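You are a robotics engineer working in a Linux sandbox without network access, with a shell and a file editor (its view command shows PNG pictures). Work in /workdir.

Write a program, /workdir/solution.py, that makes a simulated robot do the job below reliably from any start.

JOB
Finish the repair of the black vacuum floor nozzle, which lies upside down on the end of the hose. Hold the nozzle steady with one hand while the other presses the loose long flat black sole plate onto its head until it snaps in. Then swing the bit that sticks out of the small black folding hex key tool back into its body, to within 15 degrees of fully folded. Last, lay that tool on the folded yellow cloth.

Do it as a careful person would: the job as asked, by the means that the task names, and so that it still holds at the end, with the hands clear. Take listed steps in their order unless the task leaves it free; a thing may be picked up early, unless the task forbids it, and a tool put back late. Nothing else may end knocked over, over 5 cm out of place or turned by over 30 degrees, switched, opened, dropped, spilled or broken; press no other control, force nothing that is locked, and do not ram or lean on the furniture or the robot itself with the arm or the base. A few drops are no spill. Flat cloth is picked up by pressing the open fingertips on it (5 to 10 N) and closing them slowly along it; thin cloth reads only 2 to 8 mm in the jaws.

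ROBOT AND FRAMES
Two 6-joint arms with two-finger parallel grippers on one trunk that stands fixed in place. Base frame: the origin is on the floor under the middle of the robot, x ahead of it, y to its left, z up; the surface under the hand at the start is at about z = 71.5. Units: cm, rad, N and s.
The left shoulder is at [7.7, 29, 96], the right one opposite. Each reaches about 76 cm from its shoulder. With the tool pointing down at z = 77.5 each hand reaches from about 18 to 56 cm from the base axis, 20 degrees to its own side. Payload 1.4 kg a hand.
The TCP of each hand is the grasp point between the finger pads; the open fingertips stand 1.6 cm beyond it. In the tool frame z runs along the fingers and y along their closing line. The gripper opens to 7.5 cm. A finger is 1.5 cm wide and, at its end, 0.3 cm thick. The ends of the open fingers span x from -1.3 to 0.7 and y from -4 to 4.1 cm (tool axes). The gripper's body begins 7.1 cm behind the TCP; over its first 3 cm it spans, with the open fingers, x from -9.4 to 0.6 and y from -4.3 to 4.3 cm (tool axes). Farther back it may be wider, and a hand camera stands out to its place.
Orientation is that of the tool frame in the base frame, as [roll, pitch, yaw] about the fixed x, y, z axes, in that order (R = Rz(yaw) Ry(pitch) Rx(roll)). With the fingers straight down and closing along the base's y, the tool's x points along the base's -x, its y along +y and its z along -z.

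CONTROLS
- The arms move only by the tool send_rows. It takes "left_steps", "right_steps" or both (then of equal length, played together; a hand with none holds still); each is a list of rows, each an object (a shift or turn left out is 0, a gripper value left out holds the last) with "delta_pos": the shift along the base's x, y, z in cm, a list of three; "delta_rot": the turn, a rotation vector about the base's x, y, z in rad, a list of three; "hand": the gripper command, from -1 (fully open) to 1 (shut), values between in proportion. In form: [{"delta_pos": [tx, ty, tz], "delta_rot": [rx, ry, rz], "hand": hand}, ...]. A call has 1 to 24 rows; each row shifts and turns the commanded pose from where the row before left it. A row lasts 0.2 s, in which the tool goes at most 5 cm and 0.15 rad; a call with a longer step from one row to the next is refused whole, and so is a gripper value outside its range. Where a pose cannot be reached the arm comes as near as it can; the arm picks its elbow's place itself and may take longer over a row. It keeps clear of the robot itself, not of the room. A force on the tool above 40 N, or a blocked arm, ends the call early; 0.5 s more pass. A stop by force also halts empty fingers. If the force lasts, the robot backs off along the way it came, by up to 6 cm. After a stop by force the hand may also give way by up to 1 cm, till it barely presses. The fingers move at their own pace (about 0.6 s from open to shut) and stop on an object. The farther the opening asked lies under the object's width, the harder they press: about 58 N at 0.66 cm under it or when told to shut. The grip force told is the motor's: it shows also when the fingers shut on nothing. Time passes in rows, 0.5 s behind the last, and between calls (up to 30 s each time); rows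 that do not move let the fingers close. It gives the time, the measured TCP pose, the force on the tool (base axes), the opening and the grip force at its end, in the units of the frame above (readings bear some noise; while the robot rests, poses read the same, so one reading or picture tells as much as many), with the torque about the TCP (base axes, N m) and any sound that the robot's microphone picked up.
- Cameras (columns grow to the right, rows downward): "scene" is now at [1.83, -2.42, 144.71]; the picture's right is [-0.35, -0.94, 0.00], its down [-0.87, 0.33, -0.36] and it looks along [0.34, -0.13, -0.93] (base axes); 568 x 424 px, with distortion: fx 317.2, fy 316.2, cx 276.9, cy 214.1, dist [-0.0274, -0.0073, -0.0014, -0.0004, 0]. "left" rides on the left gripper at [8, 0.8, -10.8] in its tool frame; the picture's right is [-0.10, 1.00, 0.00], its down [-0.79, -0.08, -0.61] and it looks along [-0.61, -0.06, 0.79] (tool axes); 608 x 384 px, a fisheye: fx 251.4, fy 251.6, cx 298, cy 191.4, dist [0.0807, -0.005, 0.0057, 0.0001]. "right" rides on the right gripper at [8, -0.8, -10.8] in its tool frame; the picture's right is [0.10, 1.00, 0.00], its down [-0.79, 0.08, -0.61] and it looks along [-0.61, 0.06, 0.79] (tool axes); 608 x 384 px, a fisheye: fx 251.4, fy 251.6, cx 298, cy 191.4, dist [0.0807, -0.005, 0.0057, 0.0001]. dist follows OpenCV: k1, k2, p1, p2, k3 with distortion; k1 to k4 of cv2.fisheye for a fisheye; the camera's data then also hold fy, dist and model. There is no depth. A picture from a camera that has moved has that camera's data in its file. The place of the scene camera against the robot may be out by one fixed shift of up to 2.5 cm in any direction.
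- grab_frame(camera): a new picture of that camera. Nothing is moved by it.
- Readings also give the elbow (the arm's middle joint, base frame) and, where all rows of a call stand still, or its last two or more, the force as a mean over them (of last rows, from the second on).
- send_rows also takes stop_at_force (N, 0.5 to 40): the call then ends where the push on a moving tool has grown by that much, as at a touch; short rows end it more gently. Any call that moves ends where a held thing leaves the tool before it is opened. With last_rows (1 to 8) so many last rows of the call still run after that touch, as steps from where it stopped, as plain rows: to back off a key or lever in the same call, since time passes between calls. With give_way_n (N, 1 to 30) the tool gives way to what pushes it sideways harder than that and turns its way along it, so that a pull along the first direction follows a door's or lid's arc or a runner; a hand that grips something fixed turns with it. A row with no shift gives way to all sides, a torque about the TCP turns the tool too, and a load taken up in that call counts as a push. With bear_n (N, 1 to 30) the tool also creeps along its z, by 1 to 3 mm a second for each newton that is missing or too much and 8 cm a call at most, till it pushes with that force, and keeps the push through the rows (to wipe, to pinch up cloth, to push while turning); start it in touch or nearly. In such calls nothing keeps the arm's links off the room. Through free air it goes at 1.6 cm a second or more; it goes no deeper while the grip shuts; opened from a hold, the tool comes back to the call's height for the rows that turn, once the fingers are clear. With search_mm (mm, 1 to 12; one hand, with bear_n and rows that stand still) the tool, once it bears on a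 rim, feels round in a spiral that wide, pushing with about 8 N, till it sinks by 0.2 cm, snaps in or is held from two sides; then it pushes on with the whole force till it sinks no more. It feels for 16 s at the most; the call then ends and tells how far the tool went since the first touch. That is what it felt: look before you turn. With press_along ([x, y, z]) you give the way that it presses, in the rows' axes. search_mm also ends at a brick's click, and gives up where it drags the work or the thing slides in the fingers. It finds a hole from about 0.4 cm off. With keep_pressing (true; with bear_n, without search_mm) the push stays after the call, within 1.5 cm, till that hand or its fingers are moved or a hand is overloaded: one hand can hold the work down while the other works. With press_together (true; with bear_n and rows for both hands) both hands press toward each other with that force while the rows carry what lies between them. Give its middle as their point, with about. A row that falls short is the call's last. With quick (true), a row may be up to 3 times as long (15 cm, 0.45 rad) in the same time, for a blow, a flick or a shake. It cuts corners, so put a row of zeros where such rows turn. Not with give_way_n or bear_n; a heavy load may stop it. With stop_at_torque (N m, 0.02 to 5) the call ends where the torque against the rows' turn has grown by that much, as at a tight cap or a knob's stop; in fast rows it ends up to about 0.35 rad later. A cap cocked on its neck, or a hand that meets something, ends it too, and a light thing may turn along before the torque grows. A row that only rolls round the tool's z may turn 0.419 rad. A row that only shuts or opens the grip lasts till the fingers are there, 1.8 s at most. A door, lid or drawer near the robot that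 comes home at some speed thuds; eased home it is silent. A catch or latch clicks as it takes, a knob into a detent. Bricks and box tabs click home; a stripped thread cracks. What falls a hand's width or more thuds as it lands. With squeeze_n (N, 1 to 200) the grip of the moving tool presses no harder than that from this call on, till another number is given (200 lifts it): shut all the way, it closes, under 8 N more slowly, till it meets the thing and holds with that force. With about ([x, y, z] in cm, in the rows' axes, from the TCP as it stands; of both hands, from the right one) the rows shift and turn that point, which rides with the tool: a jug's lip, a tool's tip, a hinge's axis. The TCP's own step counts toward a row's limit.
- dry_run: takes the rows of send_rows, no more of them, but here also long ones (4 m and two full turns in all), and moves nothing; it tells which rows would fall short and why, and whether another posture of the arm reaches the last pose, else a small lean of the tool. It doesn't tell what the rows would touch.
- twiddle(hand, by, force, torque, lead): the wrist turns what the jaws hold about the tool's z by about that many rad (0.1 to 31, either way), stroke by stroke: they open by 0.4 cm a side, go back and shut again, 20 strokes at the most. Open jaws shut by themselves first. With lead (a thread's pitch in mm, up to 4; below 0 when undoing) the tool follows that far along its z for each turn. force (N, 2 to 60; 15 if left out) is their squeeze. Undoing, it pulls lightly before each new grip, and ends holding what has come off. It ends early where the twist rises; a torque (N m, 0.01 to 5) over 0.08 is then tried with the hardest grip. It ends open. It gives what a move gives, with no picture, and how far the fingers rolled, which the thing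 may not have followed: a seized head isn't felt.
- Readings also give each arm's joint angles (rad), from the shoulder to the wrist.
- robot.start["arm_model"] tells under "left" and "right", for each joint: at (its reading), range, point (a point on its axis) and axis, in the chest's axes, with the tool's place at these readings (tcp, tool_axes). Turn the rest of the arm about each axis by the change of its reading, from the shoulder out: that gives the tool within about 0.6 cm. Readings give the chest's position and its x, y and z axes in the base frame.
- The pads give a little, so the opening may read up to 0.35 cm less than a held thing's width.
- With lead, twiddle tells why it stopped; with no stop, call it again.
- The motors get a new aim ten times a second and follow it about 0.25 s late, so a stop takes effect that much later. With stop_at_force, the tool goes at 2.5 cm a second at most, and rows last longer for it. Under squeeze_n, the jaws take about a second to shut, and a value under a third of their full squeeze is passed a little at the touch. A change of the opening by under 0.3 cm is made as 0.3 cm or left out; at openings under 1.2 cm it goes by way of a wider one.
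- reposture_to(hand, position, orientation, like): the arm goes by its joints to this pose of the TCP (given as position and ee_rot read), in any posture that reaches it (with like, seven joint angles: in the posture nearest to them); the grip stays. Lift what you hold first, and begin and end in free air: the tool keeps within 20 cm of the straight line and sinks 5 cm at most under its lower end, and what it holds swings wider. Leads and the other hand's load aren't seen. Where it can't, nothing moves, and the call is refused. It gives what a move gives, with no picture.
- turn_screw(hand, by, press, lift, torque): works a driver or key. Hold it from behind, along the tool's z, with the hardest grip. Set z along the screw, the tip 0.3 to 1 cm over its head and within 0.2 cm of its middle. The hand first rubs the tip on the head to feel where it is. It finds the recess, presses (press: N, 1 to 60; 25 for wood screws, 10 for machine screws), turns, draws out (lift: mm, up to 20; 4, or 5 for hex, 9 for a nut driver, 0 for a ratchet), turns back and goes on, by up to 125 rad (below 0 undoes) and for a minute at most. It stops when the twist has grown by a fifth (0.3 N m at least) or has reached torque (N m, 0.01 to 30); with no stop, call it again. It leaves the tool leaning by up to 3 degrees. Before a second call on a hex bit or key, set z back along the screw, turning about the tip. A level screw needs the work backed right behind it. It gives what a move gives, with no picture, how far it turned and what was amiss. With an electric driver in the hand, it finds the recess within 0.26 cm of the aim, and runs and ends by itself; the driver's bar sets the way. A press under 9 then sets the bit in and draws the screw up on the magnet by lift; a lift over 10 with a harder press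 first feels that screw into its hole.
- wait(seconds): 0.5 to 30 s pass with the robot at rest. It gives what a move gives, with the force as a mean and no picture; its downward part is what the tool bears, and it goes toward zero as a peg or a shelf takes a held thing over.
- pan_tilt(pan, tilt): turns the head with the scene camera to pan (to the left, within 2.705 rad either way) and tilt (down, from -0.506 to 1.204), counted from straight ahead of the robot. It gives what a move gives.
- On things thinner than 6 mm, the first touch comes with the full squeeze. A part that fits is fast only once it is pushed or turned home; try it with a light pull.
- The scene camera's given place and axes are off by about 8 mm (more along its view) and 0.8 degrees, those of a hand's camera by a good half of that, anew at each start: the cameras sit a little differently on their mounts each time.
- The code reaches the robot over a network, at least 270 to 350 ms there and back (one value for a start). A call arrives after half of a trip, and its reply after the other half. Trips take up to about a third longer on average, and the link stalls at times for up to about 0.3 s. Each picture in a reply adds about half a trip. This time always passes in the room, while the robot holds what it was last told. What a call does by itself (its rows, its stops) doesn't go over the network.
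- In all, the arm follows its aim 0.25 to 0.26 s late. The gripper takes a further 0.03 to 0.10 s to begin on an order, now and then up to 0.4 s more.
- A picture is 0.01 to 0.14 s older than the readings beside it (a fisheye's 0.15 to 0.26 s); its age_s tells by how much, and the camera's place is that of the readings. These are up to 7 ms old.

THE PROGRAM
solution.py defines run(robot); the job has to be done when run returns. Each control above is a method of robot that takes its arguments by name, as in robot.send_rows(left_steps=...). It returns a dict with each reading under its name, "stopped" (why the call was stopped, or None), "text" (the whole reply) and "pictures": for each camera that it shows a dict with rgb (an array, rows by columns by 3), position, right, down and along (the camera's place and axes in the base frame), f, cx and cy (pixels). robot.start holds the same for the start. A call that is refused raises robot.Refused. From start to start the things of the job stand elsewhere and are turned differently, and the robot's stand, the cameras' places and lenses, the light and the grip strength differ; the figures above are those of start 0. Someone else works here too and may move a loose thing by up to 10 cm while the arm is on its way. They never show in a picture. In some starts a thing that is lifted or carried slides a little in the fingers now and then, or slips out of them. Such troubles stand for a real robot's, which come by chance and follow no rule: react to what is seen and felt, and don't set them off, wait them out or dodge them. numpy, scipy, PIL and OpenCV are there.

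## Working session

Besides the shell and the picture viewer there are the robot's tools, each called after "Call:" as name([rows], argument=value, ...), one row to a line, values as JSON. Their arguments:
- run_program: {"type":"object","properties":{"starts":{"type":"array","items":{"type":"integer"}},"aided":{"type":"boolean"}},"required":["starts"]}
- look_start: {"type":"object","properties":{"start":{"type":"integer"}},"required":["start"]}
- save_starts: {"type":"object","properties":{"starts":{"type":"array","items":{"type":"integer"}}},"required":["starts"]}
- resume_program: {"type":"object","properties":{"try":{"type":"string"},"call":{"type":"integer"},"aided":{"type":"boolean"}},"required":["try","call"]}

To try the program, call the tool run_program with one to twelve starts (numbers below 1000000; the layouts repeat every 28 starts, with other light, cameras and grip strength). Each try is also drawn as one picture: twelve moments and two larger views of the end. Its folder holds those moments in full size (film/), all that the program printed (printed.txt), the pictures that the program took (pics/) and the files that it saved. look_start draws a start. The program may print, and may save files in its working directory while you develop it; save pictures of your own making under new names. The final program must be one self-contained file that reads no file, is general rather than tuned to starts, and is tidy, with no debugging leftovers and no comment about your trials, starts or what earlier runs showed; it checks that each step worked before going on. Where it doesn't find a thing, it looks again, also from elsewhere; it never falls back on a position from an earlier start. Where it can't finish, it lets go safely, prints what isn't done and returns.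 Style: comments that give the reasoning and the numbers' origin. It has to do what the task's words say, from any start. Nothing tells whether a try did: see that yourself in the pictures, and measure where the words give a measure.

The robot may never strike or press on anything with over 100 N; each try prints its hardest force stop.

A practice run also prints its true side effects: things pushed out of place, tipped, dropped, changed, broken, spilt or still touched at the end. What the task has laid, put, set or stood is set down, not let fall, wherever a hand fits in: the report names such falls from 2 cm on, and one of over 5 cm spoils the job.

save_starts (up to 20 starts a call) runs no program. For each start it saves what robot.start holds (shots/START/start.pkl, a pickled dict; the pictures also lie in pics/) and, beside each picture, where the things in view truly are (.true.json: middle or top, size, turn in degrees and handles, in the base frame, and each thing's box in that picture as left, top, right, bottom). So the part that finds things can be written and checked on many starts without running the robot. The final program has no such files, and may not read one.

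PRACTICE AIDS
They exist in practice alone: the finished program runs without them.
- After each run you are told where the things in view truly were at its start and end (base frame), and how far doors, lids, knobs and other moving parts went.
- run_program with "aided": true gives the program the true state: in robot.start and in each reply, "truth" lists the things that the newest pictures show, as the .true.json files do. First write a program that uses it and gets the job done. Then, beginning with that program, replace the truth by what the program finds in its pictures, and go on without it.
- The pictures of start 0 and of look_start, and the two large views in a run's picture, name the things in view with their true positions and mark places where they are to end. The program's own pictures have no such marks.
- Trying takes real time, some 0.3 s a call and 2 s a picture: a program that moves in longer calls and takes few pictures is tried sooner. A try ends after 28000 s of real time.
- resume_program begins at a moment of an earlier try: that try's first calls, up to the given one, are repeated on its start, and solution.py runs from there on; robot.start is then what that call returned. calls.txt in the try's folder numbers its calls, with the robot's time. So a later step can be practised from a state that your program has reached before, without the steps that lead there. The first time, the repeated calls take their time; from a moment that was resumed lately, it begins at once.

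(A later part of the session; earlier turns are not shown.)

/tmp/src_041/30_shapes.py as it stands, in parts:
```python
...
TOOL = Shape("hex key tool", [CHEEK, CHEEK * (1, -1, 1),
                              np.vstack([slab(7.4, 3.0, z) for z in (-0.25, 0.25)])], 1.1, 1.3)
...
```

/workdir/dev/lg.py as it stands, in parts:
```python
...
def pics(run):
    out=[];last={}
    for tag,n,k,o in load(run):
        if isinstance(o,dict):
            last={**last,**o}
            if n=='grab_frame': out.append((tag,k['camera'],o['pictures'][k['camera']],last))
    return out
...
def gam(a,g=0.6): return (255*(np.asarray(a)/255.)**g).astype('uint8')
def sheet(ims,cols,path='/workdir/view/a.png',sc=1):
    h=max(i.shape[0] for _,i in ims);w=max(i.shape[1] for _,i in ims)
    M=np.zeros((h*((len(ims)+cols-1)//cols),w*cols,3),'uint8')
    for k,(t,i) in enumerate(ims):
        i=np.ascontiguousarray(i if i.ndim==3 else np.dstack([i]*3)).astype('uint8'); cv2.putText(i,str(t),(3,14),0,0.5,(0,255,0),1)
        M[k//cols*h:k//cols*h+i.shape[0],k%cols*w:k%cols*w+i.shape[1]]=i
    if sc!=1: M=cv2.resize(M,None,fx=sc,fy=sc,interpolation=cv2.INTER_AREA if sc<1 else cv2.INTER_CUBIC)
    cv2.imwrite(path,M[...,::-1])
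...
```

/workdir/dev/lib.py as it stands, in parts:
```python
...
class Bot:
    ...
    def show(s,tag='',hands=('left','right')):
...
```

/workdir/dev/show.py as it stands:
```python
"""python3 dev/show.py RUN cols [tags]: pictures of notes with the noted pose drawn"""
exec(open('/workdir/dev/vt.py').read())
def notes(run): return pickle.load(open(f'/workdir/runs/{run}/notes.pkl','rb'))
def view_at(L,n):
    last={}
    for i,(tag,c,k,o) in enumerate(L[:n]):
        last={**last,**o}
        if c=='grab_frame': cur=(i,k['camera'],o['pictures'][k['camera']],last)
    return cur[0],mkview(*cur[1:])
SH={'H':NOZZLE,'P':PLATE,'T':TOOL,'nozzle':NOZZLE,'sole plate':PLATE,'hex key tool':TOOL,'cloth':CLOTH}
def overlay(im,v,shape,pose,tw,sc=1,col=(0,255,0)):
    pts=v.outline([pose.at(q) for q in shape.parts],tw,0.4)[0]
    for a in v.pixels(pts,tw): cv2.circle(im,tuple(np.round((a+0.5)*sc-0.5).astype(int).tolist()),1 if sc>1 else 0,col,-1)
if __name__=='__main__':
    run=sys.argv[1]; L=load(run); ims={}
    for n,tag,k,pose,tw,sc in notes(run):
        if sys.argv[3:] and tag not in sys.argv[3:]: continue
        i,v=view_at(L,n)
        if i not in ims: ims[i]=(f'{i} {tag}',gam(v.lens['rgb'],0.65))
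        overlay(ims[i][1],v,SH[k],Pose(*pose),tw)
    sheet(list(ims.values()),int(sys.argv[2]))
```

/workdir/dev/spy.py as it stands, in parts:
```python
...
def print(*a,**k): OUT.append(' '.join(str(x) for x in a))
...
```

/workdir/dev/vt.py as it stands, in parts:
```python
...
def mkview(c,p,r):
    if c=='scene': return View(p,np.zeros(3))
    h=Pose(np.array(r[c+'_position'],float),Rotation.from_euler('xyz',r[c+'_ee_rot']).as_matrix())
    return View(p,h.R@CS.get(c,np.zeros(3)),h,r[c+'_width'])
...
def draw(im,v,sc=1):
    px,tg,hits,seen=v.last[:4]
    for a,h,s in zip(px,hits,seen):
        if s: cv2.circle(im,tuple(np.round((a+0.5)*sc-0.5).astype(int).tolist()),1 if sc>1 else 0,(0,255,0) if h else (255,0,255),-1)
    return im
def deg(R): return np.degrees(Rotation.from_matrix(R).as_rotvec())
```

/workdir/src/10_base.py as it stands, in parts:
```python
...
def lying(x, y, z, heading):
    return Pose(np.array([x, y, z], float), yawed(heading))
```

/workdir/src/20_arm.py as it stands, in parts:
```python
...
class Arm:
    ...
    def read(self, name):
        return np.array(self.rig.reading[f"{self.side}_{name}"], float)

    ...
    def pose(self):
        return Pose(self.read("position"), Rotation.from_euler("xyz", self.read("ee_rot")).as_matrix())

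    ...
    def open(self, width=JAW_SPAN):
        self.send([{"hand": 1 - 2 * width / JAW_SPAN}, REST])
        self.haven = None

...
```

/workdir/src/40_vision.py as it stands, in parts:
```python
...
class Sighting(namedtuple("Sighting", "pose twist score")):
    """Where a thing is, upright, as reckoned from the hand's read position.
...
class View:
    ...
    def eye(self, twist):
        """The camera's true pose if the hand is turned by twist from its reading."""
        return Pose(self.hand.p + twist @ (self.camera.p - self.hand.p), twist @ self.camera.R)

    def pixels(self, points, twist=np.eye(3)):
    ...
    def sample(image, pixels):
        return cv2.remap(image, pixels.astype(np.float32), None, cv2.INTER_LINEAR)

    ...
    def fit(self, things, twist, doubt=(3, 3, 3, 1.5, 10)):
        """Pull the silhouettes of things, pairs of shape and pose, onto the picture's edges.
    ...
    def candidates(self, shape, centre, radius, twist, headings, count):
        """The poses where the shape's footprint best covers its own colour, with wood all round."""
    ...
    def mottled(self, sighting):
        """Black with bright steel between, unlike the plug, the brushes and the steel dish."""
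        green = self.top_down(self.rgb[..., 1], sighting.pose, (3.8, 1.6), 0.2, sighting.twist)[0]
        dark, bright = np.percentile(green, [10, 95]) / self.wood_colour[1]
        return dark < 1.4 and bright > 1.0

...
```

Call:
run_program(starts=[4001,4003,4006,4010,4013,4017,4020,4022], aided=true)

```text
start 4001: the program ran to its end; ended at 481 s after 325 calls; force stops 0; side effects: none; picture: runs/058_start4001/film.png
truly, at the start (base frame, cm): vacuum floor nozzle middle [48.8, -1.5, 73.5], turned 105.0 degrees; nozzle head middle [57.2, 2.9, 72.8], turned to 0.0 degrees (shut -14.0, open 14.0); fold-out cross-head bit middle [56.9, -22.7, 72.5], turned to 178.0 degrees (shut 0.0, open 180.0); folding hex key tool middle [60.9, -19.2, 72.6], turned 134.0 degrees; folded cleaning cloth middle [43.1, -27.6, 72.5], turned -135.0 degrees; vacuum hose handle middle [34.3, -13.0, 73.4], turned 105.0 degrees; far nozzle wheel middle [54.9, -4.0, 74.4], turned to 0.0 degrees (shut 0.0, open 360.0); near nozzle wheel middle [49.9, 3.4, 74.4], turned to 0.0 degrees (shut 0.0, open 360.0); steel parts dish middle [47.7, -44.2, 72.3], turned -131.0 degrees
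truly, at the end (base frame, cm): vacuum floor nozzle middle [48.9, -1.3, 73.5], turned 105.0 degrees; nozzle head middle [57.4, 3.0, 72.8], turned to 0.1 degrees (shut -14.0, open 14.0); folding hex key tool middle [41.9, -29.5, 74.6], turned -87.0 degrees; folded cleaning cloth middle [42.4, -28.6, 72.5], turned -131.0 degrees; six millimetre hex key middle [39.8, -30.2, 74.6], turned to 2.1 degrees (shut 0.0, open 180.0); five millimetre hex key middle [39.8, -29.3, 74.6], turned to 2.2 degrees (shut 0.0, open 180.0); four millimetre hex key middle [39.8, -28.7, 74.6], turned to 2.2 degrees (shut 0.0, open 180.0); steel parts dish middle [47.7, -44.2, 72.3], turned -131.0 degrees; vacuum hose handle middle [34.4, -12.8, 73.5], turned 105.0 degrees; plastic chip middle [33.0, -4.8, 71.6], turned -165.0 degrees
truly, parts that move: nozzle head turns from -14 (shut) to 14 (open) degrees: 0 at the start, 0 to 0.4 on the way, 0.1 at the end; fold-out cross-head bit turns from 0 (shut) to 180 (open) degrees: 178 at the start, 12.5 to 180 on the way, 12.5 at the end; far nozzle wheel turns from 0 (shut) to 360 (open) degrees: 0 at the start, 0 to 0 on the way, 0 at the end; near nozzle wheel turns from 0 (shut) to 360 (open) degrees: 0 at the start, 0 to 0 on the way, 0 at the end; hand vacuum switch turns from -11 (shut) to 11 (open) degrees: -11 at the start, -11 to -11 on the way, -11 at the end; fan speed knob turns from 0 (shut) to 100 (open) degrees: 0 at the start, 0 to 0 on the way, 0 at the end; six millimetre hex key turns from 0 (shut) to 180 (open) degrees: 0 at the start, 0 to 2.1 on the way, 2.1 at the end; three millimetre hex key turns from 0 (shut) to 180 (open) degrees: 0 at the start, 0 to 1.9 on the way, 1.9 at the end
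folding the bit: stopped in row 6 (right hand): the held thing left the tool; the commanded pose is now the measured one
Done: the sole plate is snapped in, and the folded tool lies on the cloth.

start 4003: the program ran to its end; ended at 551 s after 355 calls; force stops 0; side effects: none; picture: runs/058_start4003/film.png
truly, at the start (base frame, cm): vacuum floor nozzle middle [45.2, 2.1, 73.5], turned 105.0 degrees; nozzle head middle [53.7, 6.5, 72.8], turned to 0.0 degrees (shut -14.0, open 14.0); folding hex key tool middle [55.0, -11.9, 72.6], turned -49.0 degrees; folded cleaning cloth middle [39.6, -24.0, 72.5], turned -135.0 degrees; near nozzle wheel middle [46.4, 6.9, 74.4], turned to 0.0 degrees (shut 0.0, open 360.0); vacuum hose handle middle [30.8, -9.4, 73.4], turned 105.0 degrees; far nozzle wheel middle [51.4, -0.5, 74.4], turned to 0.0 degrees (shut 0.0, open 360.0); plastic chip middle [15.2, -22.7, 71.6], turned -165.0 degrees; six millimetre hex key middle [53.8, -13.7, 72.7], turned to 0.0 degrees (shut 0.0, open 180.0); steel parts dish middle [44.2, -40.7, 72.3], turned -131.0 degrees; nozzle sole plate middle [63.0, 14.9, 72.0], turned -135.0 degrees
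truly, at the end (base frame, cm): vacuum floor nozzle middle [45.2, 2.7, 73.5], turned 104.0 degrees; nozzle head middle [53.7, 7.0, 72.8], turned to -0.0 degrees (shut -14.0, open 14.0); fold-out cross-head bit middle [41.0, -24.3, 74.3], turned to 12.3 degrees (shut 0.0, open 180.0); folding hex key tool middle [39.6, -24.4, 74.6], turned -80.0 degrees; folded cleaning cloth middle [39.7, -24.3, 72.5], turned -135.0 degrees; six millimetre hex key middle [37.6, -25.3, 74.7], turned to 0.1 degrees (shut 0.0, open 180.0); five millimetre hex key middle [37.5, -24.4, 74.7], turned to 0.1 degrees (shut 0.0, open 180.0); steel parts dish middle [44.2, -40.7, 72.3], turned -131.0 degrees; four millimetre hex key middle [37.4, -23.8, 74.7], turned to 0.1 degrees (shut 0.0, open 180.0); three millimetre hex key middle [41.8, -25.0, 74.7], turned to 0.1 degrees (shut 0.0, open 180.0); vacuum hose handle middle [30.8, -8.9, 73.4], turned 106.0 degrees
truly, parts that move: nozzle head turns from -14 (shut) to 14 (open) degrees: 0 at the start, -0.6 to 1.3 on the way, -0 at the end; near nozzle wheel turns from 0 (shut) to 360 (open) degrees: 0 at the start, 0 to 0.1 on the way, 0.1 at the end; far nozzle wheel turns from 0 (shut) to 360 (open) degrees: 0 at the start, 0 to 0.1 on the way, 0.1 at the end; six millimetre hex key turns from 0 (shut) to 180 (open) degrees: 0 at the start, 0 to 0.1 on the way, 0.1 at the end; fold-out cross-head bit turns from 0 (shut) to 180 (open) degrees: 178 at the start, 12.2 to 179.2 on the way, 12.3 at the end; four millimetre hex key turns from 0 (shut) to 180 (open) degrees: 0 at the start, 0 to 0.1 on the way, 0.1 at the end; five millimetre hex key turns from 0 (shut) to 180 (open) degrees: 0 at the start, 0 to 0.1 on the way, 0.1 at the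 end; three millimetre hex key turns from 0 (shut) to 180 (open) degrees: 0 at the start, 0 to 0.1 on the way, 0.1 at the end
snapping the sole plate in: the jaws read 3.0 cm on the sole plate
snapping the sole plate in: the jaws read 3.0 cm on the sole plate
Done: the sole plate is snapped in, and the folded tool lies on the cloth.

start 4006: the program ran to its end; ended at 415 s after 285 calls; force stops 0; side effects: none; picture: runs/058_start4006/film.png
truly, at the start (base frame, cm): vacuum floor nozzle middle [48.8, -1.5, 73.5], turned 105.0 degrees; nozzle head middle [57.2, 2.9, 72.8], turned to 0.0 degrees (shut -14.0, open 14.0); folding hex key tool middle [61.7, -16.6, 72.6], turned -175.0 degrees; folded cleaning cloth middle [43.1, -27.6, 72.5], turned -135.0 degrees; vacuum hose handle middle [34.3, -13.0, 73.4], turned 105.0 degrees; far nozzle wheel middle [54.9, -4.0, 74.4], turned to 0.0 degrees (shut 0.0, open 360.0); steel parts dish middle [47.7, -44.2, 72.3], turned -131.0 degrees; six millimetre hex key middle [60.9, -14.5, 72.7], turned to 0.0 degrees (shut 0.0, open 180.0); near nozzle wheel middle [49.9, 3.4, 74.4], turned to 0.0 degrees (shut 0.0, open 360.0)
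truly, at the end (base frame, cm): vacuum floor nozzle middle [48.8, -1.4, 73.5], turned 105.0 degrees; nozzle head middle [57.3, 3.1, 72.8], turned to -0.0 degrees (shut -14.0, open 14.0); folding hex key tool middle [42.4, -27.9, 74.6], turned -90.0 degrees; folded cleaning cloth middle [43.1, -27.6, 72.5], turned -135.0 degrees; six millimetre hex key middle [40.3, -28.6, 74.6], turned to 0.6 degrees (shut 0.0, open 180.0); five millimetre hex key middle [40.3, -27.7, 74.6], turned to 1.9 degrees (shut 0.0, open 180.0); four millimetre hex key middle [40.3, -27.0, 74.6], turned to 3.6 degrees (shut 0.0, open 180.0); steel parts dish middle [47.7, -44.2, 72.3], turned -131.0 degrees; vacuum hose handle middle [34.4, -12.9, 73.4], turned 105.0 degrees; plastic chip middle [33.0, -4.8, 71.6], turned -165.0 degrees
truly, parts that move: nozzle head turns from -14 (shut) to 14 (open) degrees: 0 at the start, -0.1 to 0 on the way, -0 at the end; far nozzle wheel turns from 0 (shut) to 360 (open) degrees: 0 at the start, 0 to 0 on the way, 0 at the end; six millimetre hex key turns from 0 (shut) to 180 (open) degrees: 0 at the start, 0 to 0.6 on the way, 0.6 at the end; near nozzle wheel turns from 0 (shut) to 360 (open) degrees: 0 at the start, 0 to 0 on the way, 0 at the end; fold-out cross-head bit turns from 0 (shut) to 180 (open) degrees: 178 at the start, 12.7 to 178 on the way, 12.8 at the end; hand vacuum switch turns from -11 (shut) to 11 (open) degrees: -11 at the start, -11 to -11 on the way, -11 at the end; five millimetre hex key turns from 0 (shut) to 180 (open) degrees: 0 at the start, 0 to 1.9 on the way, 1.9 at the end; four millimetre hex key turns from 0 (shut) to 180 (open) degrees: 0 at the start, 0 to 3.6 on the way, 3.6 at the end
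folding the bit: stopped in row 4 (right hand): the held thing left the tool; the commanded pose is now the measured one
Done: the sole plate is snapped in, and the folded tool lies on the cloth.

start 4010: the program ran to its end; ended at 429 s after 274 calls; force stops 0; side effects: none; picture: runs/058_start4010/film.png
truly, at the start (base frame, cm): vacuum floor nozzle middle [48.8, -1.5, 73.5], turned 105.0 degrees; nozzle head middle [57.2, 2.9, 72.8], turned to 0.0 degrees (shut -14.0, open 14.0); fold-out cross-head bit middle [51.7, -20.1, 72.5], turned to 178.0 degrees (shut 0.0, open 180.0); folding hex key tool middle [56.8, -18.8, 72.6], turned 106.0 degrees; folded cleaning cloth middle [43.1, -27.6, 72.5], turned -135.0 degrees; vacuum hose handle middle [34.3, -13.0, 73.4], turned 105.0 degrees; steel parts dish middle [47.7, -44.2, 72.3], turned -131.0 degrees; near nozzle wheel middle [49.9, 3.4, 74.4], turned to 0.0 degrees (shut 0.0, open 360.0); far nozzle wheel middle [54.9, -4.0, 74.4], turned to 0.0 degrees (shut 0.0, open 360.0)
truly, at the end (base frame, cm): vacuum floor nozzle middle [48.7, -1.2, 73.5], turned 105.0 degrees; nozzle head middle [57.1, 3.3, 72.8], turned to -0.0 degrees (shut -14.0, open 14.0); fold-out cross-head bit middle [36.5, -35.8, 72.6], turned to 180.0 degrees (shut 0.0, open 180.0); folding hex key tool middle [34.7, -40.8, 72.6], turned -18.0 degrees; folded cleaning cloth middle [43.1, -27.6, 72.5], turned -135.0 degrees; five millimetre hex key middle [33.8, -42.7, 72.7], turned to 0.0 degrees (shut 0.0, open 180.0); six millimetre hex key middle [34.7, -42.9, 72.7], turned to 0.0 degrees (shut 0.0, open 180.0); steel parts dish middle [47.7, -44.2, 72.3], turned -131.0 degrees; vacuum hose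 handle middle [34.3, -12.8, 73.4], turned 106.0 degrees; plastic chip middle [33.0, -4.8, 71.6], turned -165.0 degrees
truly, parts that move: nozzle head turns from -14 (shut) to 14 (open) degrees: 0 at the start, 0 to 0 on the way, -0 at the end; fold-out cross-head bit turns from 0 (shut) to 180 (open) degrees: 178 at the start, 177.9 to 180 on the way, 180 at the end; near nozzle wheel turns from 0 (shut) to 360 (open) degrees: 0 at the start, 0 to 0 on the way, 0 at the end; far nozzle wheel turns from 0 (shut) to 360 (open) degrees: 0 at the start, 0 to 0 on the way, 0 at the end; two millimetre hex key turns from 0 (shut) to 180 (open) degrees: 0 at the start, 0 to 0 on the way, 0 at the end; fan speed knob turns from 0 (shut) to 100 (open) degrees: 0 at the start, 0 to 0 on the way, 0 at the end; three millimetre hex key turns from 0 (shut) to 180 (open) degrees: 0 at the start, 0 to 0 on the way, 0 at the end; six millimetre hex key turns from 0 (shut) to 180 (open) degrees: 0 at the start, 0 to 0 on the way, 0 at the end
folding the bit: the right hand does not see the hex key tool near [ 36. -41.  73.]
folding the bit: the right hand does not see the hex key tool near [ 34. -41.  72.]
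folding the bit: the fingertips did not land on the hex key tool's back
folding the bit: the right hand does not see the hex key tool near [ 50. -46.  73.]
folding the bit: the right hand does not see the hex key tool near [ 34. -40.  72.]
folding the bit: the right hand does not see the hex key tool near [ 34. -41.  72.]
folding the bit: the right hand does not see the hex key tool near [ 51. -48.  72.]
folding the bit: the right hand does not see the hex key tool near [ 34. -41.  72.]
folding the bit: the right hand does not see the hex key tool near [ 35. -41.  72.]
folding the bit: the right hand does not see the hex key tool near [ 34. -40.  72.]
Not done: folding the bit, laying the tool on the cloth.

start 4013: the program ran to its end; ended at 458 s after 287 calls; force stops 0; side effects: none; picture: runs/058_start4013/film.png
truly, at the start (base frame, cm): vacuum floor nozzle middle [45.2, 2.1, 73.5], turned 105.0 degrees; nozzle head middle [53.7, 6.5, 72.8], turned to 0.0 degrees (shut -14.0, open 14.0); folding hex key tool middle [62.5, -10.3, 72.6], turned -11.0 degrees; folded cleaning cloth middle [39.6, -24.0, 72.5], turned -135.0 degrees; vacuum hose handle middle [30.8, -9.4, 73.4], turned 105.0 degrees; far nozzle wheel middle [51.4, -0.5, 74.4], turned to 0.0 degrees (shut 0.0, open 360.0); near nozzle wheel middle [46.4, 6.9, 74.4], turned to 0.0 degrees (shut 0.0, open 360.0); plastic chip middle [15.2, -22.7, 71.6], turned -165.0 degrees; six millimetre hex key middle [62.7, -12.5, 72.7], turned to 0.0 degrees (shut 0.0, open 180.0); steel parts dish middle [44.2, -40.7, 72.3], turned -131.0 degrees; black hand vacuum plug middle [71.1, -28.6, 73.4], turned 110.0 degrees
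truly, at the end (base frame, cm): vacuum floor nozzle middle [45.2, 2.3, 73.5], turned 105.0 degrees; nozzle head middle [53.6, 6.7, 72.8], turned to -0.0 degrees (shut -14.0, open 14.0); folding hex key tool middle [38.9, -24.4, 74.6], turned -78.0 degrees; folded cleaning cloth middle [39.6, -24.0, 72.5], turned -135.0 degrees; six millimetre hex key middle [37.0, -25.4, 74.7], turned to 0.2 degrees (shut 0.0, open 180.0); steel parts dish middle [44.2, -40.7, 72.3], turned -131.0 degrees; five millimetre hex key middle [36.8, -24.6, 74.7], turned to 0.2 degrees (shut 0.0, open 180.0); four millimetre hex key middle [36.7, -23.9, 74.7], turned to 0.2 degrees (shut 0.0, open 180.0); vacuum hose handle middle [30.8, -9.3, 73.4], turned 105.0 degrees
truly, parts that move: nozzle head turns from -14 (shut) to 14 (open) degrees: 0 at the start, -0.1 to 0 on the way, -0 at the end; far nozzle wheel turns from 0 (shut) to 360 (open) degrees: 0 at the start, 0 to 0 on the way, 0 at the end; near nozzle wheel turns from 0 (shut) to 360 (open) degrees: 0 at the start, 0 to 0 on the way, 0 at the end; six millimetre hex key turns from 0 (shut) to 180 (open) degrees: 0 at the start, 0 to 0.2 on the way, 0.2 at the end; fold-out cross-head bit turns from 0 (shut) to 180 (open) degrees: 178 at the start, 12.4 to 178.2 on the way, 12.5 at the end; fan speed knob turns from 0 (shut) to 100 (open) degrees: 0 at the start, 0 to 0 on the way, 0 at the end; three millimetre hex key turns from 0 (shut) to 180 (open) degrees: 0 at the start, 0 to 0.2 on the way, 0.2 at the end; five millimetre hex key turns from 0 (shut) to 180 (open) degrees: 0 at the start, 0 to 0.2 on the way, 0.2 at the end
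laying the tool on the cloth: the bit sticks out again
Done: the sole plate is snapped in, and the folded tool lies on the cloth.

start 4017: the program ran to its end; ended at 456 s after 293 calls; force stops 1, the hardest at 40 N; side effects: none; picture: runs/058_start4017/film.png
truly, at the start (base frame, cm): vacuum floor nozzle middle [45.2, 2.1, 73.5], turned 105.0 degrees; nozzle head middle [53.7, 6.5, 72.8], turned to 0.0 degrees (shut -14.0, open 14.0); fold-out cross-head bit middle [48.4, -14.9, 72.5], turned to 178.0 degrees (shut 0.0, open 180.0); folding hex key tool middle [53.0, -12.5, 72.6], turned 120.0 degrees; folded cleaning cloth middle [39.6, -24.0, 72.5], turned -135.0 degrees; vacuum hose handle middle [30.8, -9.4, 73.4], turned 105.0 degrees; plastic chip middle [15.2, -22.7, 71.6], turned -165.0 degrees; steel parts dish middle [44.2, -40.7, 72.3], turned -131.0 degrees; far nozzle wheel middle [51.4, -0.5, 74.4], turned to 0.0 degrees (shut 0.0, open 360.0); near nozzle wheel middle [46.4, 6.9, 74.4], turned to 0.0 degrees (shut 0.0, open 360.0); black hand vacuum plug middle [71.1, -28.6, 73.4], turned 110.0 degrees
truly, at the end (base frame, cm): vacuum floor nozzle middle [45.4, 2.5, 73.5], turned 102.0 degrees; nozzle head middle [54.0, 6.5, 72.8], turned to 0.1 degrees (shut -14.0, open 14.0); fold-out cross-head bit middle [38.9, -22.6, 74.3], turned to 12.3 degrees (shut 0.0, open 180.0); folding hex key tool middle [40.3, -22.5, 74.6], turned 103.0 degrees; folded cleaning cloth middle [39.8, -23.3, 72.5], turned -136.0 degrees; steel parts dish middle [44.2, -40.7, 72.3], turned -131.0 degrees; three millimetre hex key middle [38.1, -22.1, 74.7], turned to 0.2 degrees (shut 0.0, open 180.0); six millimetre hex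 key middle [42.2, -21.4, 74.7], turned to 0.2 degrees (shut 0.0, open 180.0); vacuum hose handle middle [30.7, -8.7, 73.4], turned 105.0 degrees
truly, parts that move: nozzle head turns from -14 (shut) to 14 (open) degrees: 0 at the start, 0 to 0.2 on the way, 0.1 at the end; fold-out cross-head bit turns from 0 (shut) to 180 (open) degrees: 178 at the start, 12.1 to 178 on the way, 12.3 at the end; far nozzle wheel turns from 0 (shut) to 360 (open) degrees: 0 at the start, 0 to 0 on the way, 0 at the end; near nozzle wheel turns from 0 (shut) to 360 (open) degrees: 0 at the start, 0 to 0 on the way, 0 at the end; hand vacuum switch turns from -11 (shut) to 11 (open) degrees: -11 at the start, -11 to -11 on the way, -11 at the end; three millimetre hex key turns from 0 (shut) to 180 (open) degrees: 0 at the start, 0 to 0.2 on the way, 0.2 at the end; six millimetre hex key turns from 0 (shut) to 180 (open) degrees: 0 at the start, 0 to 0.2 on the way, 0.2 at the end; five millimetre hex key turns from 0 (shut) to 180 (open) degrees: 0 at the start, 0 to 0.2 on the way, 0.2 at the end
laying the tool on the cloth: stopped in row 3 (right hand): the held thing left the tool; the commanded pose is now the measured one
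laying the tool on the cloth: right hand out of reach, approached as far as the arm can: row 1 (row 1: the arm can't take that pose from this posture; short by 0.0 cm and 0.105 rad)
parking the right hand: right hand out of reach, approached as far as the arm can: row 1 (row 1: the arm can't take that pose from this posture; short by 0.0 cm and 0.105 rad)
parking the right hand: stopped in row 3 (right hand): the force on the tool passed its limit at 40 N (the readings are from after the stop); the commanded pose is now the measured one
Done: the sole plate is snapped in, and the folded tool lies on the cloth.

start 4020: the program ran to its end; ended at 337 s after 224 calls; force stops 0; side effects: none; picture: runs/058_start4020/film.png
truly, at the start (base frame, cm): vacuum floor nozzle middle [41.7, -1.5, 73.5], turned 105.0 degrees; nozzle head middle [50.2, 2.9, 72.8], turned to 0.0 degrees (shut -14.0, open 14.0); folding hex key tool middle [59.4, -16.9, 72.6], turned 97.0 degrees; folded cleaning cloth middle [36.1, -27.6, 72.5], turned -135.0 degrees; near nozzle wheel middle [42.9, 3.4, 74.4], turned to 0.0 degrees (shut 0.0, open 360.0); far nozzle wheel middle [47.9, -4.0, 74.4], turned to 0.0 degrees (shut 0.0, open 360.0); vacuum hose handle middle [27.3, -13.0, 73.4], turned 105.0 degrees; nozzle sole plate middle [59.5, 11.4, 72.0], turned -135.0 degrees; steel parts dish middle [40.7, -44.2, 72.3], turned -131.0 degrees; hand vacuum dust cup middle [71.6, 7.3, 76.8], turned -140.0 degrees; clear-handled screwdriver middle [72.8, 13.6, 72.0], turned -144.0 degrees
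truly, at the end (base frame, cm): vacuum floor nozzle middle [41.6, -1.1, 73.5], turned 105.0 degrees; nozzle head middle [50.1, 3.2, 72.8], turned to -0.0 degrees (shut -14.0, open 14.0); fold-out cross-head bit middle [34.6, -27.4, 74.3], turned to 12.6 degrees (shut 0.0, open 180.0); folding hex key tool middle [36.0, -27.4, 74.6], turned 96.0 degrees; folded cleaning cloth middle [36.1, -27.2, 72.5], turned -135.0 degrees; two millimetre hex key middle [34.0, -28.5, 74.7], turned to 0.1 degrees (shut 0.0, open 180.0); three millimetre hex key middle [33.8, -26.7, 74.7], turned to 0.1 degrees (shut 0.0, open 180.0); steel parts dish middle [40.7, -44.2, 72.3], turned -131.0 degrees; five millimetre hex key middle [38.1, -27.5, 74.7], turned to 0.2 degrees (shut 0.0, open 180.0); six millimetre hex key middle [38.0, -26.6, 74.7], turned to 0.2 degrees (shut 0.0, open 180.0); vacuum hose handle middle [27.3, -12.7, 73.4], turned 106.0 degrees; plastic chip middle [25.9, -4.8, 71.6], turned -165.0 degrees
truly, parts that move: nozzle head turns from -14 (shut) to 14 (open) degrees: 0 at the start, 0 to 0 on the way, -0 at the end; near nozzle wheel turns from 0 (shut) to 360 (open) degrees: 0 at the start, 0 to 0 on the way, 0 at the end; far nozzle wheel turns from 0 (shut) to 360 (open) degrees: 0 at the start, 0 to 0 on the way, 0 at the end; fold-out cross-head bit turns from 0 (shut) to 180 (open) degrees: 178 at the start, 12.4 to 180 on the way, 12.6 at the end; two millimetre hex key turns from 0 (shut) to 180 (open) degrees: 0 at the start, 0 to 0.1 on the way, 0.1 at the end; three millimetre hex key turns from 0 (shut) to 180 (open) degrees: 0 at the start, 0 to 0.1 on the way, 0.1 at the end; six millimetre hex key turns from 0 (shut) to 180 (open) degrees: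 0 at the start, 0 to 0.2 on the way, 0.2 at the end; five millimetre hex key turns from 0 (shut) to 180 (open) degrees: 0 at the start, 0 to 0.2 on the way, 0.2 at the end
Done: the sole plate is snapped in, and the folded tool lies on the cloth.

start 4022: the program ran to its end; ended at 344 s after 226 calls; force stops 0; side effects: none; picture: runs/058_start4022/film.png
truly, at the start (base frame, cm): vacuum floor nozzle middle [48.8, -1.5, 73.5], turned 105.0 degrees; nozzle head middle [57.2, 2.9, 72.8], turned to 0.0 degrees (shut -14.0, open 14.0); folding hex key tool middle [58.2, -15.5, 72.6], turned 136.0 degrees; folded cleaning cloth middle [43.1, -27.6, 72.5], turned -135.0 degrees; steel parts dish middle [47.7, -44.2, 72.3], turned -131.0 degrees; vacuum hose handle middle [34.3, -13.0, 73.4], turned 105.0 degrees; plastic chip middle [18.7, -26.2, 71.6], turned -165.0 degrees; far nozzle wheel middle [54.9, -4.0, 74.4], turned to 0.0 degrees (shut 0.0, open 360.0); near nozzle wheel middle [49.9, 3.4, 74.4], turned to 0.0 degrees (shut 0.0, open 360.0); black hand vacuum plug middle [74.6, -32.2, 73.4], turned 110.0 degrees
truly, at the end (base frame, cm): vacuum floor nozzle middle [48.7, -1.2, 73.5], turned 105.0 degrees; nozzle head middle [57.2, 3.2, 72.8], turned to -0.0 degrees (shut -14.0, open 14.0); fold-out cross-head bit middle [41.1, -27.7, 74.3], turned to 11.9 degrees (shut 0.0, open 180.0); folding hex key tool middle [42.5, -27.7, 74.6], turned 97.0 degrees; folded cleaning cloth middle [43.1, -27.6, 72.5], turned -135.0 degrees; three millimetre hex key middle [40.3, -27.0, 74.7], turned to 0.1 degrees (shut 0.0, open 180.0); six millimetre hex key middle [44.5, -26.9, 74.7], turned to 0.2 degrees (shut 0.0, open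 180.0); steel parts dish middle [47.7, -44.2, 72.3], turned -131.0 degrees; vacuum hose handle middle [34.3, -12.8, 73.4], turned 106.0 degrees
truly, parts that move: nozzle head turns from -14 (shut) to 14 (open) degrees: 0 at the start, 0 to 0 on the way, -0 at the end; far nozzle wheel turns from 0 (shut) to 360 (open) degrees: 0 at the start, 0 to 0 on the way, 0 at the end; near nozzle wheel turns from 0 (shut) to 360 (open) degrees: 0 at the start, 0 to 0 on the way, 0 at the end; fold-out cross-head bit turns from 0 (shut) to 180 (open) degrees: 178 at the start, 11.8 to 178.9 on the way, 11.9 at the end; six millimetre hex key turns from 0 (shut) to 180 (open) degrees: 0 at the start, 0 to 0.2 on the way, 0.2 at the end; three millimetre hex key turns from 0 (shut) to 180 (open) degrees: 0 at the start, 0 to 0.1 on the way, 0.1 at the end; five millimetre hex key turns from 0 (shut) to 180 (open) degrees: 0 at the start, 0 to 0.2 on the way, 0.2 at the end; four millimetre hex key turns from 0 (shut) to 180 (open) degrees: 0 at the start, 0 to 0.2 on the way, 0.2 at the end
Done: the sole plate is snapped in, and the folded tool lies on the cloth.
```

```bash
cd /workdir && sed -n '/scene hex/,$p' runs/058_start4010/out.txt | head -60; python3 - <<'E'
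exec(open('/workdir/dev/vt.py').read())
P=pics('058_start4010')
idx=[i for i,p in enumerate(P) if 'look_at_tool' in p[0]]
print([(i,p[0]) for i,p in enumerate(P)])
sheet([(f'{i} {P[i][0]}',gam(P[i][2]['rgb'])) for i in [idx[0]-1]+idx[:5]],2)
E
```

```text
100 scene hex key tool 0.86 [ 57.23 -18.49  72.43] 15.0 tw [-0. -0.  0.] err [-0.5  -0.18 -0.17] -1.0
106 tool hex key tool 0.82 [ 56.97 -18.56  73.33] 14.5 tw [-1.4 -0.2  0.1] err [-0.23 -0.19  0.73] -1.5
   bit [-0.01  0.44] (np.True_, np.True_) False
   spot [ 35.97 -40.56  73.33] 71 3.881744718551636 11.80899395942688 31.770079877807284 15
113 near hex key tool 0.75 [ 56.84 -18.48  73.17] -165.2 tw [1.5 0.1 0.1] err [-0.13 -0.3   0.57] -1.2
   felt [ 0.69 -0.01 -0.21] [-5.6 -0.4  2. ]
   hold 0.82 0.64 147 312 24
   hold 0.87 0.73 149 317 24
133 setdown TRUE bit 180.0 ([34.9, -40.7, 72.8], -18.0, 7)
folding the bit: the right hand does not see the hex key tool near [ 36. -41.  73.]
148 scene hex key tool 0.84 [ 34.49 -41.19  72.44] 73.8 tw [-0.  0.  0.] err [-0.43  0.08 -0.16] 1.8
folding the bit: the right hand does not see the hex key tool near [ 34. -41.  72.]
158 scene hex key tool 0.80 [ 34.51 -41.16  72.43] 73.3 tw [-0.  0.  0.] err [-0.4   0.07 -0.17] 1.3
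164 tool hex key tool 0.66 [ 39.91 -53.43  70.31] 148.4 tw [1.9 2.7 0.7] err [-10.4   -8.85  -2.29] 76.4
   bit [0.01 0.  ] (np.False_, np.False_) True
167 tool hex key tool 0.65 [ 46.23 -46.17  74.92] 50.9 tw [-0.8 -0.6 -0.4] err [ -1.54 -12.63   2.32] -21.1
   bit [-0.    0.01] (np.True_, np.True_) False
170 near hex key tool 0.53 [ 45.04 -44.9   76.7 ] -132.8 tw [ 0.4 -0.3 -0. ] err [ -0.71 -11.1    4.1 ] -24.8
   bridge [-1.63  0.64 -1.91] [ 0.7 -0.1  0.5]
folding the bit: the fingertips did not land on the hex key tool's back
180 scene hex key tool 0.89 [ 34.54 -41.09  72.43] 72.8 tw [-0.  0.  0.] err [-0.33  0.06 -0.17] 0.8
186 tool hex key tool 0.65 [ 39.89 -53.26  70.15] 148.1 tw [1.2 1.9 0.6] err [-10.25  -8.79  -2.45] 76.1
   bit [0.01 0.  ] (np.False_, np.False_) False
189 tool hex key tool 0.68 [ 35.79 -41.63  72.08] 71.0 tw [-1.2  0.1 -0. ] err [-0.45 -1.29 -0.52] -1.0
   bit [0.   0.01] (np.False_, np.False_) False
192 tool hex key tool 0.79 [ 50.41 -46.05  72.84] 39.9 tw [-0.1 -0.7 -0.9] err [ -0.14 -16.56   0.24] -32.1
   bit [-0.  0.] (np.True_, np.False_) True
folding the bit: the right hand does not see the hex key tool near [ 50. -46.  73.]
201 high hex key tool 0.84 [ 34.18 -40.29  71.86] 68.2 tw [-0.1  0.7 -2. ] err [ 0.32  0.65 -0.74] -3.8
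folding the bit: the right hand does not see the hex key tool near [ 34. -40.  72.]
213 scene hex key tool 0.74 [ 33.53 -40.51  72.47] 72.6 tw [-0.  0.  0.] err [-0.09  1.2  -0.13] 0.6
folding the bit: the right hand does not see the hex key tool near [ 34. -41.  72.]
223 scene hex key tool 0.80 [ 33.97 -40.38  72.37] 73.5 tw [-0.  0.  0.] err [ 0.17  0.82 -0.23] 1.5
229 tool hex key tool 0.50 [ 51.14 -47.75  72.34] 144.4 tw [-1.   2.1  1. ] err [ -1.52 -17.78  -0.26] 72.4
   bit [-0.02 -0.03] (np.True_, np.False_) False
folding the bit: the right hand does not see the hex key tool near [ 51. -48.  72.]
236 scene hex key tool 0.85 [ 34.07 -40.76  72.42] 72.5 tw [-0.  0.  0.] err [-0.16  0.61 -0.18] 0.5
folding the bit: the right hand does not see the hex key tool near [ 34. -41.  72.]
250 scene hex key tool 0.81 [ 34.51 -41.22  72.42] 73.0 tw [-0.  0.  0.] err [-0.46  0.05 -0.18] 1.0
folding the bit: the right hand does not see the hex key tool near [ 35. -41.  72.]
264 high hex key tool 0.85 [ 34.16 -40.36  71.87] 68.1 tw [-0.1  0.7 -2. ] err [ 0.25  0.65 -0.73] -3.9
folding the bit: the right hand does not see the hex key tool near [ 34. -40.  72.]
Not done: folding the bit, laying the tool on the cloth.
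[(0, 'calibrate<get_ready'), (1, 'calibrate<get_ready'), (2, 'calibrate<get_ready'), (3, 'calibrate<get_ready'), (4, 'calibrate<get_ready'), (5, 'calibrate<get_ready'), (6, 'scan<survey'), (7, 'scan<survey'), (8, 'hold_nozzle<fit_plate'), (9, 'fit_plate<run'), (10, 'fetch_plate<fit_plate'), (11, 'fetch_plate<fit_plate'), (12, 'place_plate<fit_plate'), (13, 'plate_offset<fit_plate'), (14, 'plate_offset<fit_plate'), (15, 'scan<survey'), (16, 'scan<fold_bit'), (17, 'look_at_tool<fold_bit'), (18, 'last_look<grasp_tool'), (19, 'carry_tool<fold_bit'), (20, 'check_hold<carry_tool'), (21, 'check_hold<carry_tool'), (22, 'look_at_tool<fold_bit'), (23, 'survey<fold_bit'), (24, 'scan<survey'), (25, 'scan<fold_bit'), (26, 'look_at_tool<fold_bit'), (27, 'scan<survey'), (28, 'scan<fold_bit'), (29, 'look_at_tool<fold_bit'), (30, 'look_at_tool<fold_bit'), (31, 'last_look<touch_bridge'), (32, 'scan<survey'), (33, 'scan<fold_bit'), (34, 'look_at_tool<fold_bit'), (35, 'look_at_tool<fold_bit'), (36, 'look_at_tool<fold_bit'), (37, 'look_at_tool<fold_bit'), (38, 'survey<fold_bit'), (39, 'scan<fold_bit'), (40, 'look_at_tool<fold_bit'), (41, 'scan<survey'), (42, 'scan<fold_bit'), (43, 'look_at_tool<fold_bit'), (44, 'scan<survey'), (45, 'scan<fold_bit'), (46, 'look_at_tool<fold_bit'), (47, 'look_at_tool<fold_bit'), (48, 'scan<survey'), (49, 'scan<fold_bit'), (50, 'look_at_tool<fold_bit'), (51, 'survey<fold_bit'), (52, 'scan<survey'), (53, 'scan<fold_bit'), (54, 'look_at_tool<fold_bit'), (55, 'scan<survey'), (56, 'survey<fold_bit'), (57, 'scan<fold_bit'), (58, 'look_at_tool<fold_bit')]
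```

View /workdir/view/a.png

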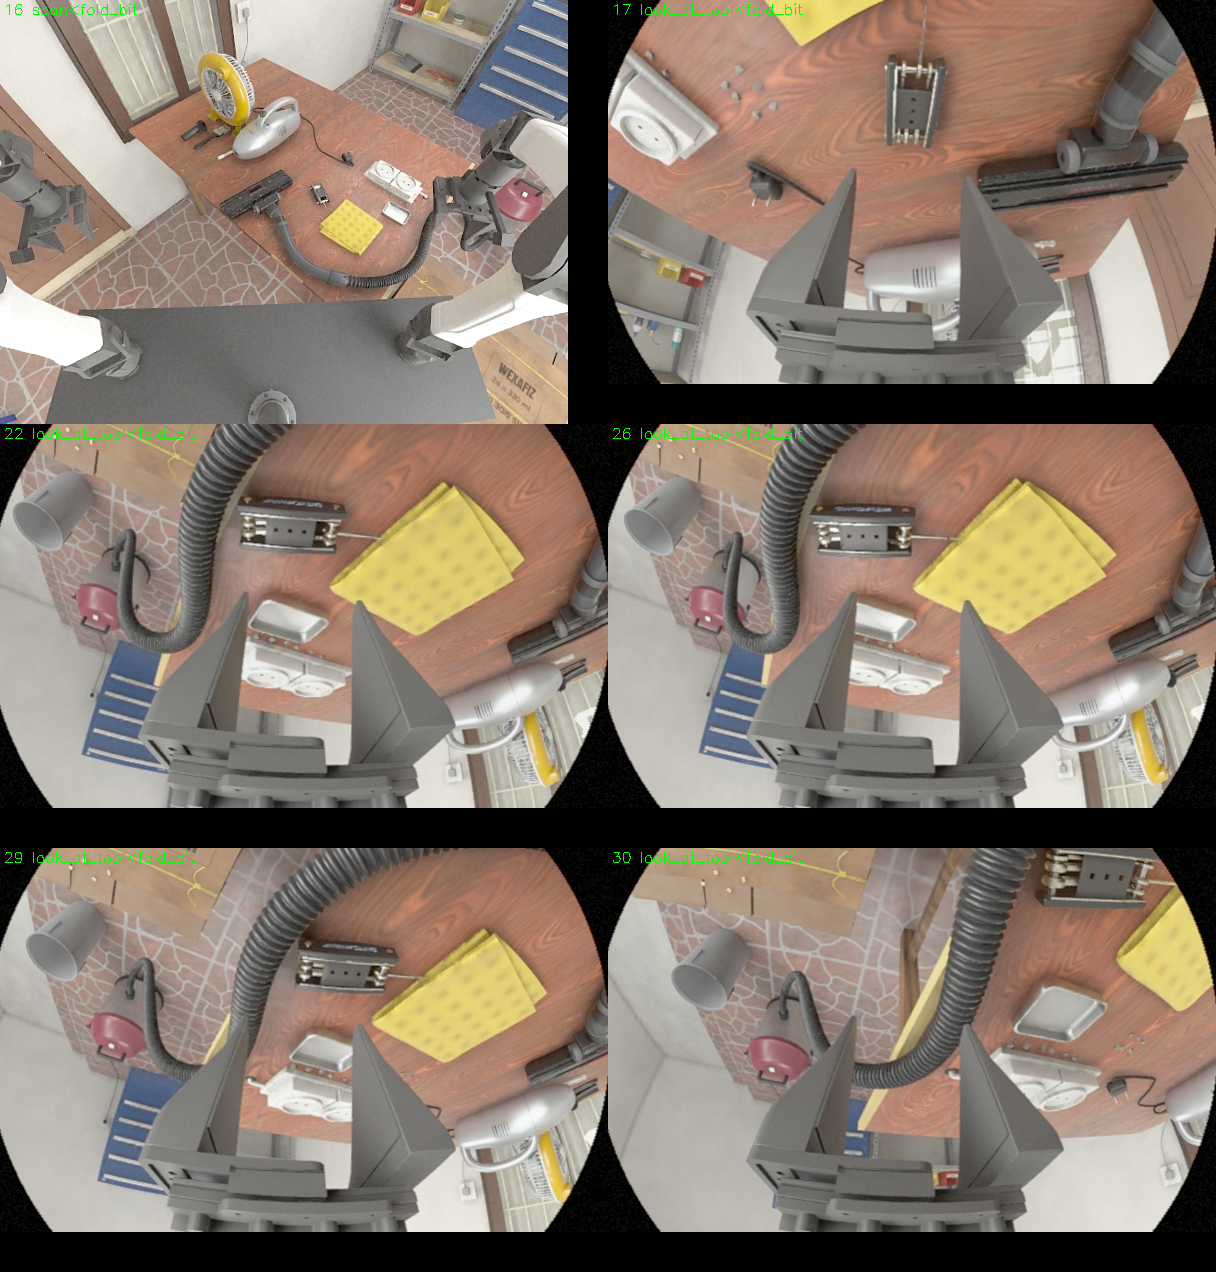

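```bash
cd /workdir && python3 - <<'E'
exec(open('/workdir/dev/vt.py').read())
exec(open('/workdir/dev/show.py').read().split("if __name__")[0].split('\n',2)[2])
P=pics('058_start4010')
ims=[]
v=mkview(*P[16][1:]); 
tool=lying(57.23,-18.49,72.43,15)
room=v.room(tool,True)
xs,ys=np.meshgrid(np.arange(20,75,0.25),np.arange(-55,10,0.25),indexing='ij')
R=np.vstack([room(np.c_[x,y,np.full(x.size,72.5)]) for x,y in zip(xs,ys)])
ims.append(('room',np.clip(R*30,0,255)[::-1,::-1]))
px=v.pixels(np.dstack([xs,ys,np.full(xs.shape,72.5)]))
ims.append(('rgb',v.sample(v.rgb,px)[::-1,::-1]))
ims.append(('ground',255*np.clip(v.sample(v.ground,px),0,1)[::-1,::-1]))
sheet(ims,3,'/workdir/view/b.png',sc=1.6)
print(v.wood_colour)
ims=[]
for i in (22,26,29):
    v=mkview(*P[i][1:]); print(i,v.wood_colour)
    g=lying(34.7,-40.8,72.6,72)
    im=gam(v.lens['rgb'],0.8)
    for c in v.candidates(TOOL,g.p,13,np.eye(3),range(0,180,5),20)+[Sighting(g,np.eye(3),0)]:
        f=v.fit([(TOOL,c.pose)],np.eye(3))[0]
        if np.linalg.norm(c.pose.p-g.p)<4:
            print('  ',c.pose.p,round(c.pose.heading),round(c.score,2),'->',f.pose.p,round(f.pose.heading),round(f.score,2),v.mottled(f),deg(f.twist))
            draw(im,v)
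    ims+=[('',im),('',255*np.clip(v.ground,0,1))]
sheet(ims,2)
E
```

```text
[122.58  82.9   66.46]
22 [124.04  74.14  54.42]
   [ 35.88 -40.12  72.6 ] 120 0.62 -> [ 36.91 -40.77  71.56] 125 0.22 True [-0.15 -0.72 -0.42]
   [ 34.7 -40.8  72.6] 72 0 -> [ 34.99 -40.7   73.62] 70 0.63 True [ 1.15 -0.1   0.16]
26 [129.02  76.09  55.93]
   [ 36.38 -39.12  72.6 ] 135 0.54 -> [ 35.94 -39.53  72.05] 140 0.09 True [ 0.04 -0.2  -0.44]
   [ 34.7 -40.8  72.6] 72 0 -> [ 34.87 -40.45  73.57] 71 0.59 True [0.95 0.09 0.13]
29 [128.31  80.04  60.58]
   [ 36.38 -40.62  72.6 ] 70 0.65 -> [ 34.92 -41.14  73.76] 71 0.7 True [ 0.85  0.47 -0.08]
   [ 34.7 -40.8  72.6] 72 0 -> [ 34.91 -41.14  73.75] 71 0.69 True [0.81 0.51 0.09]
```

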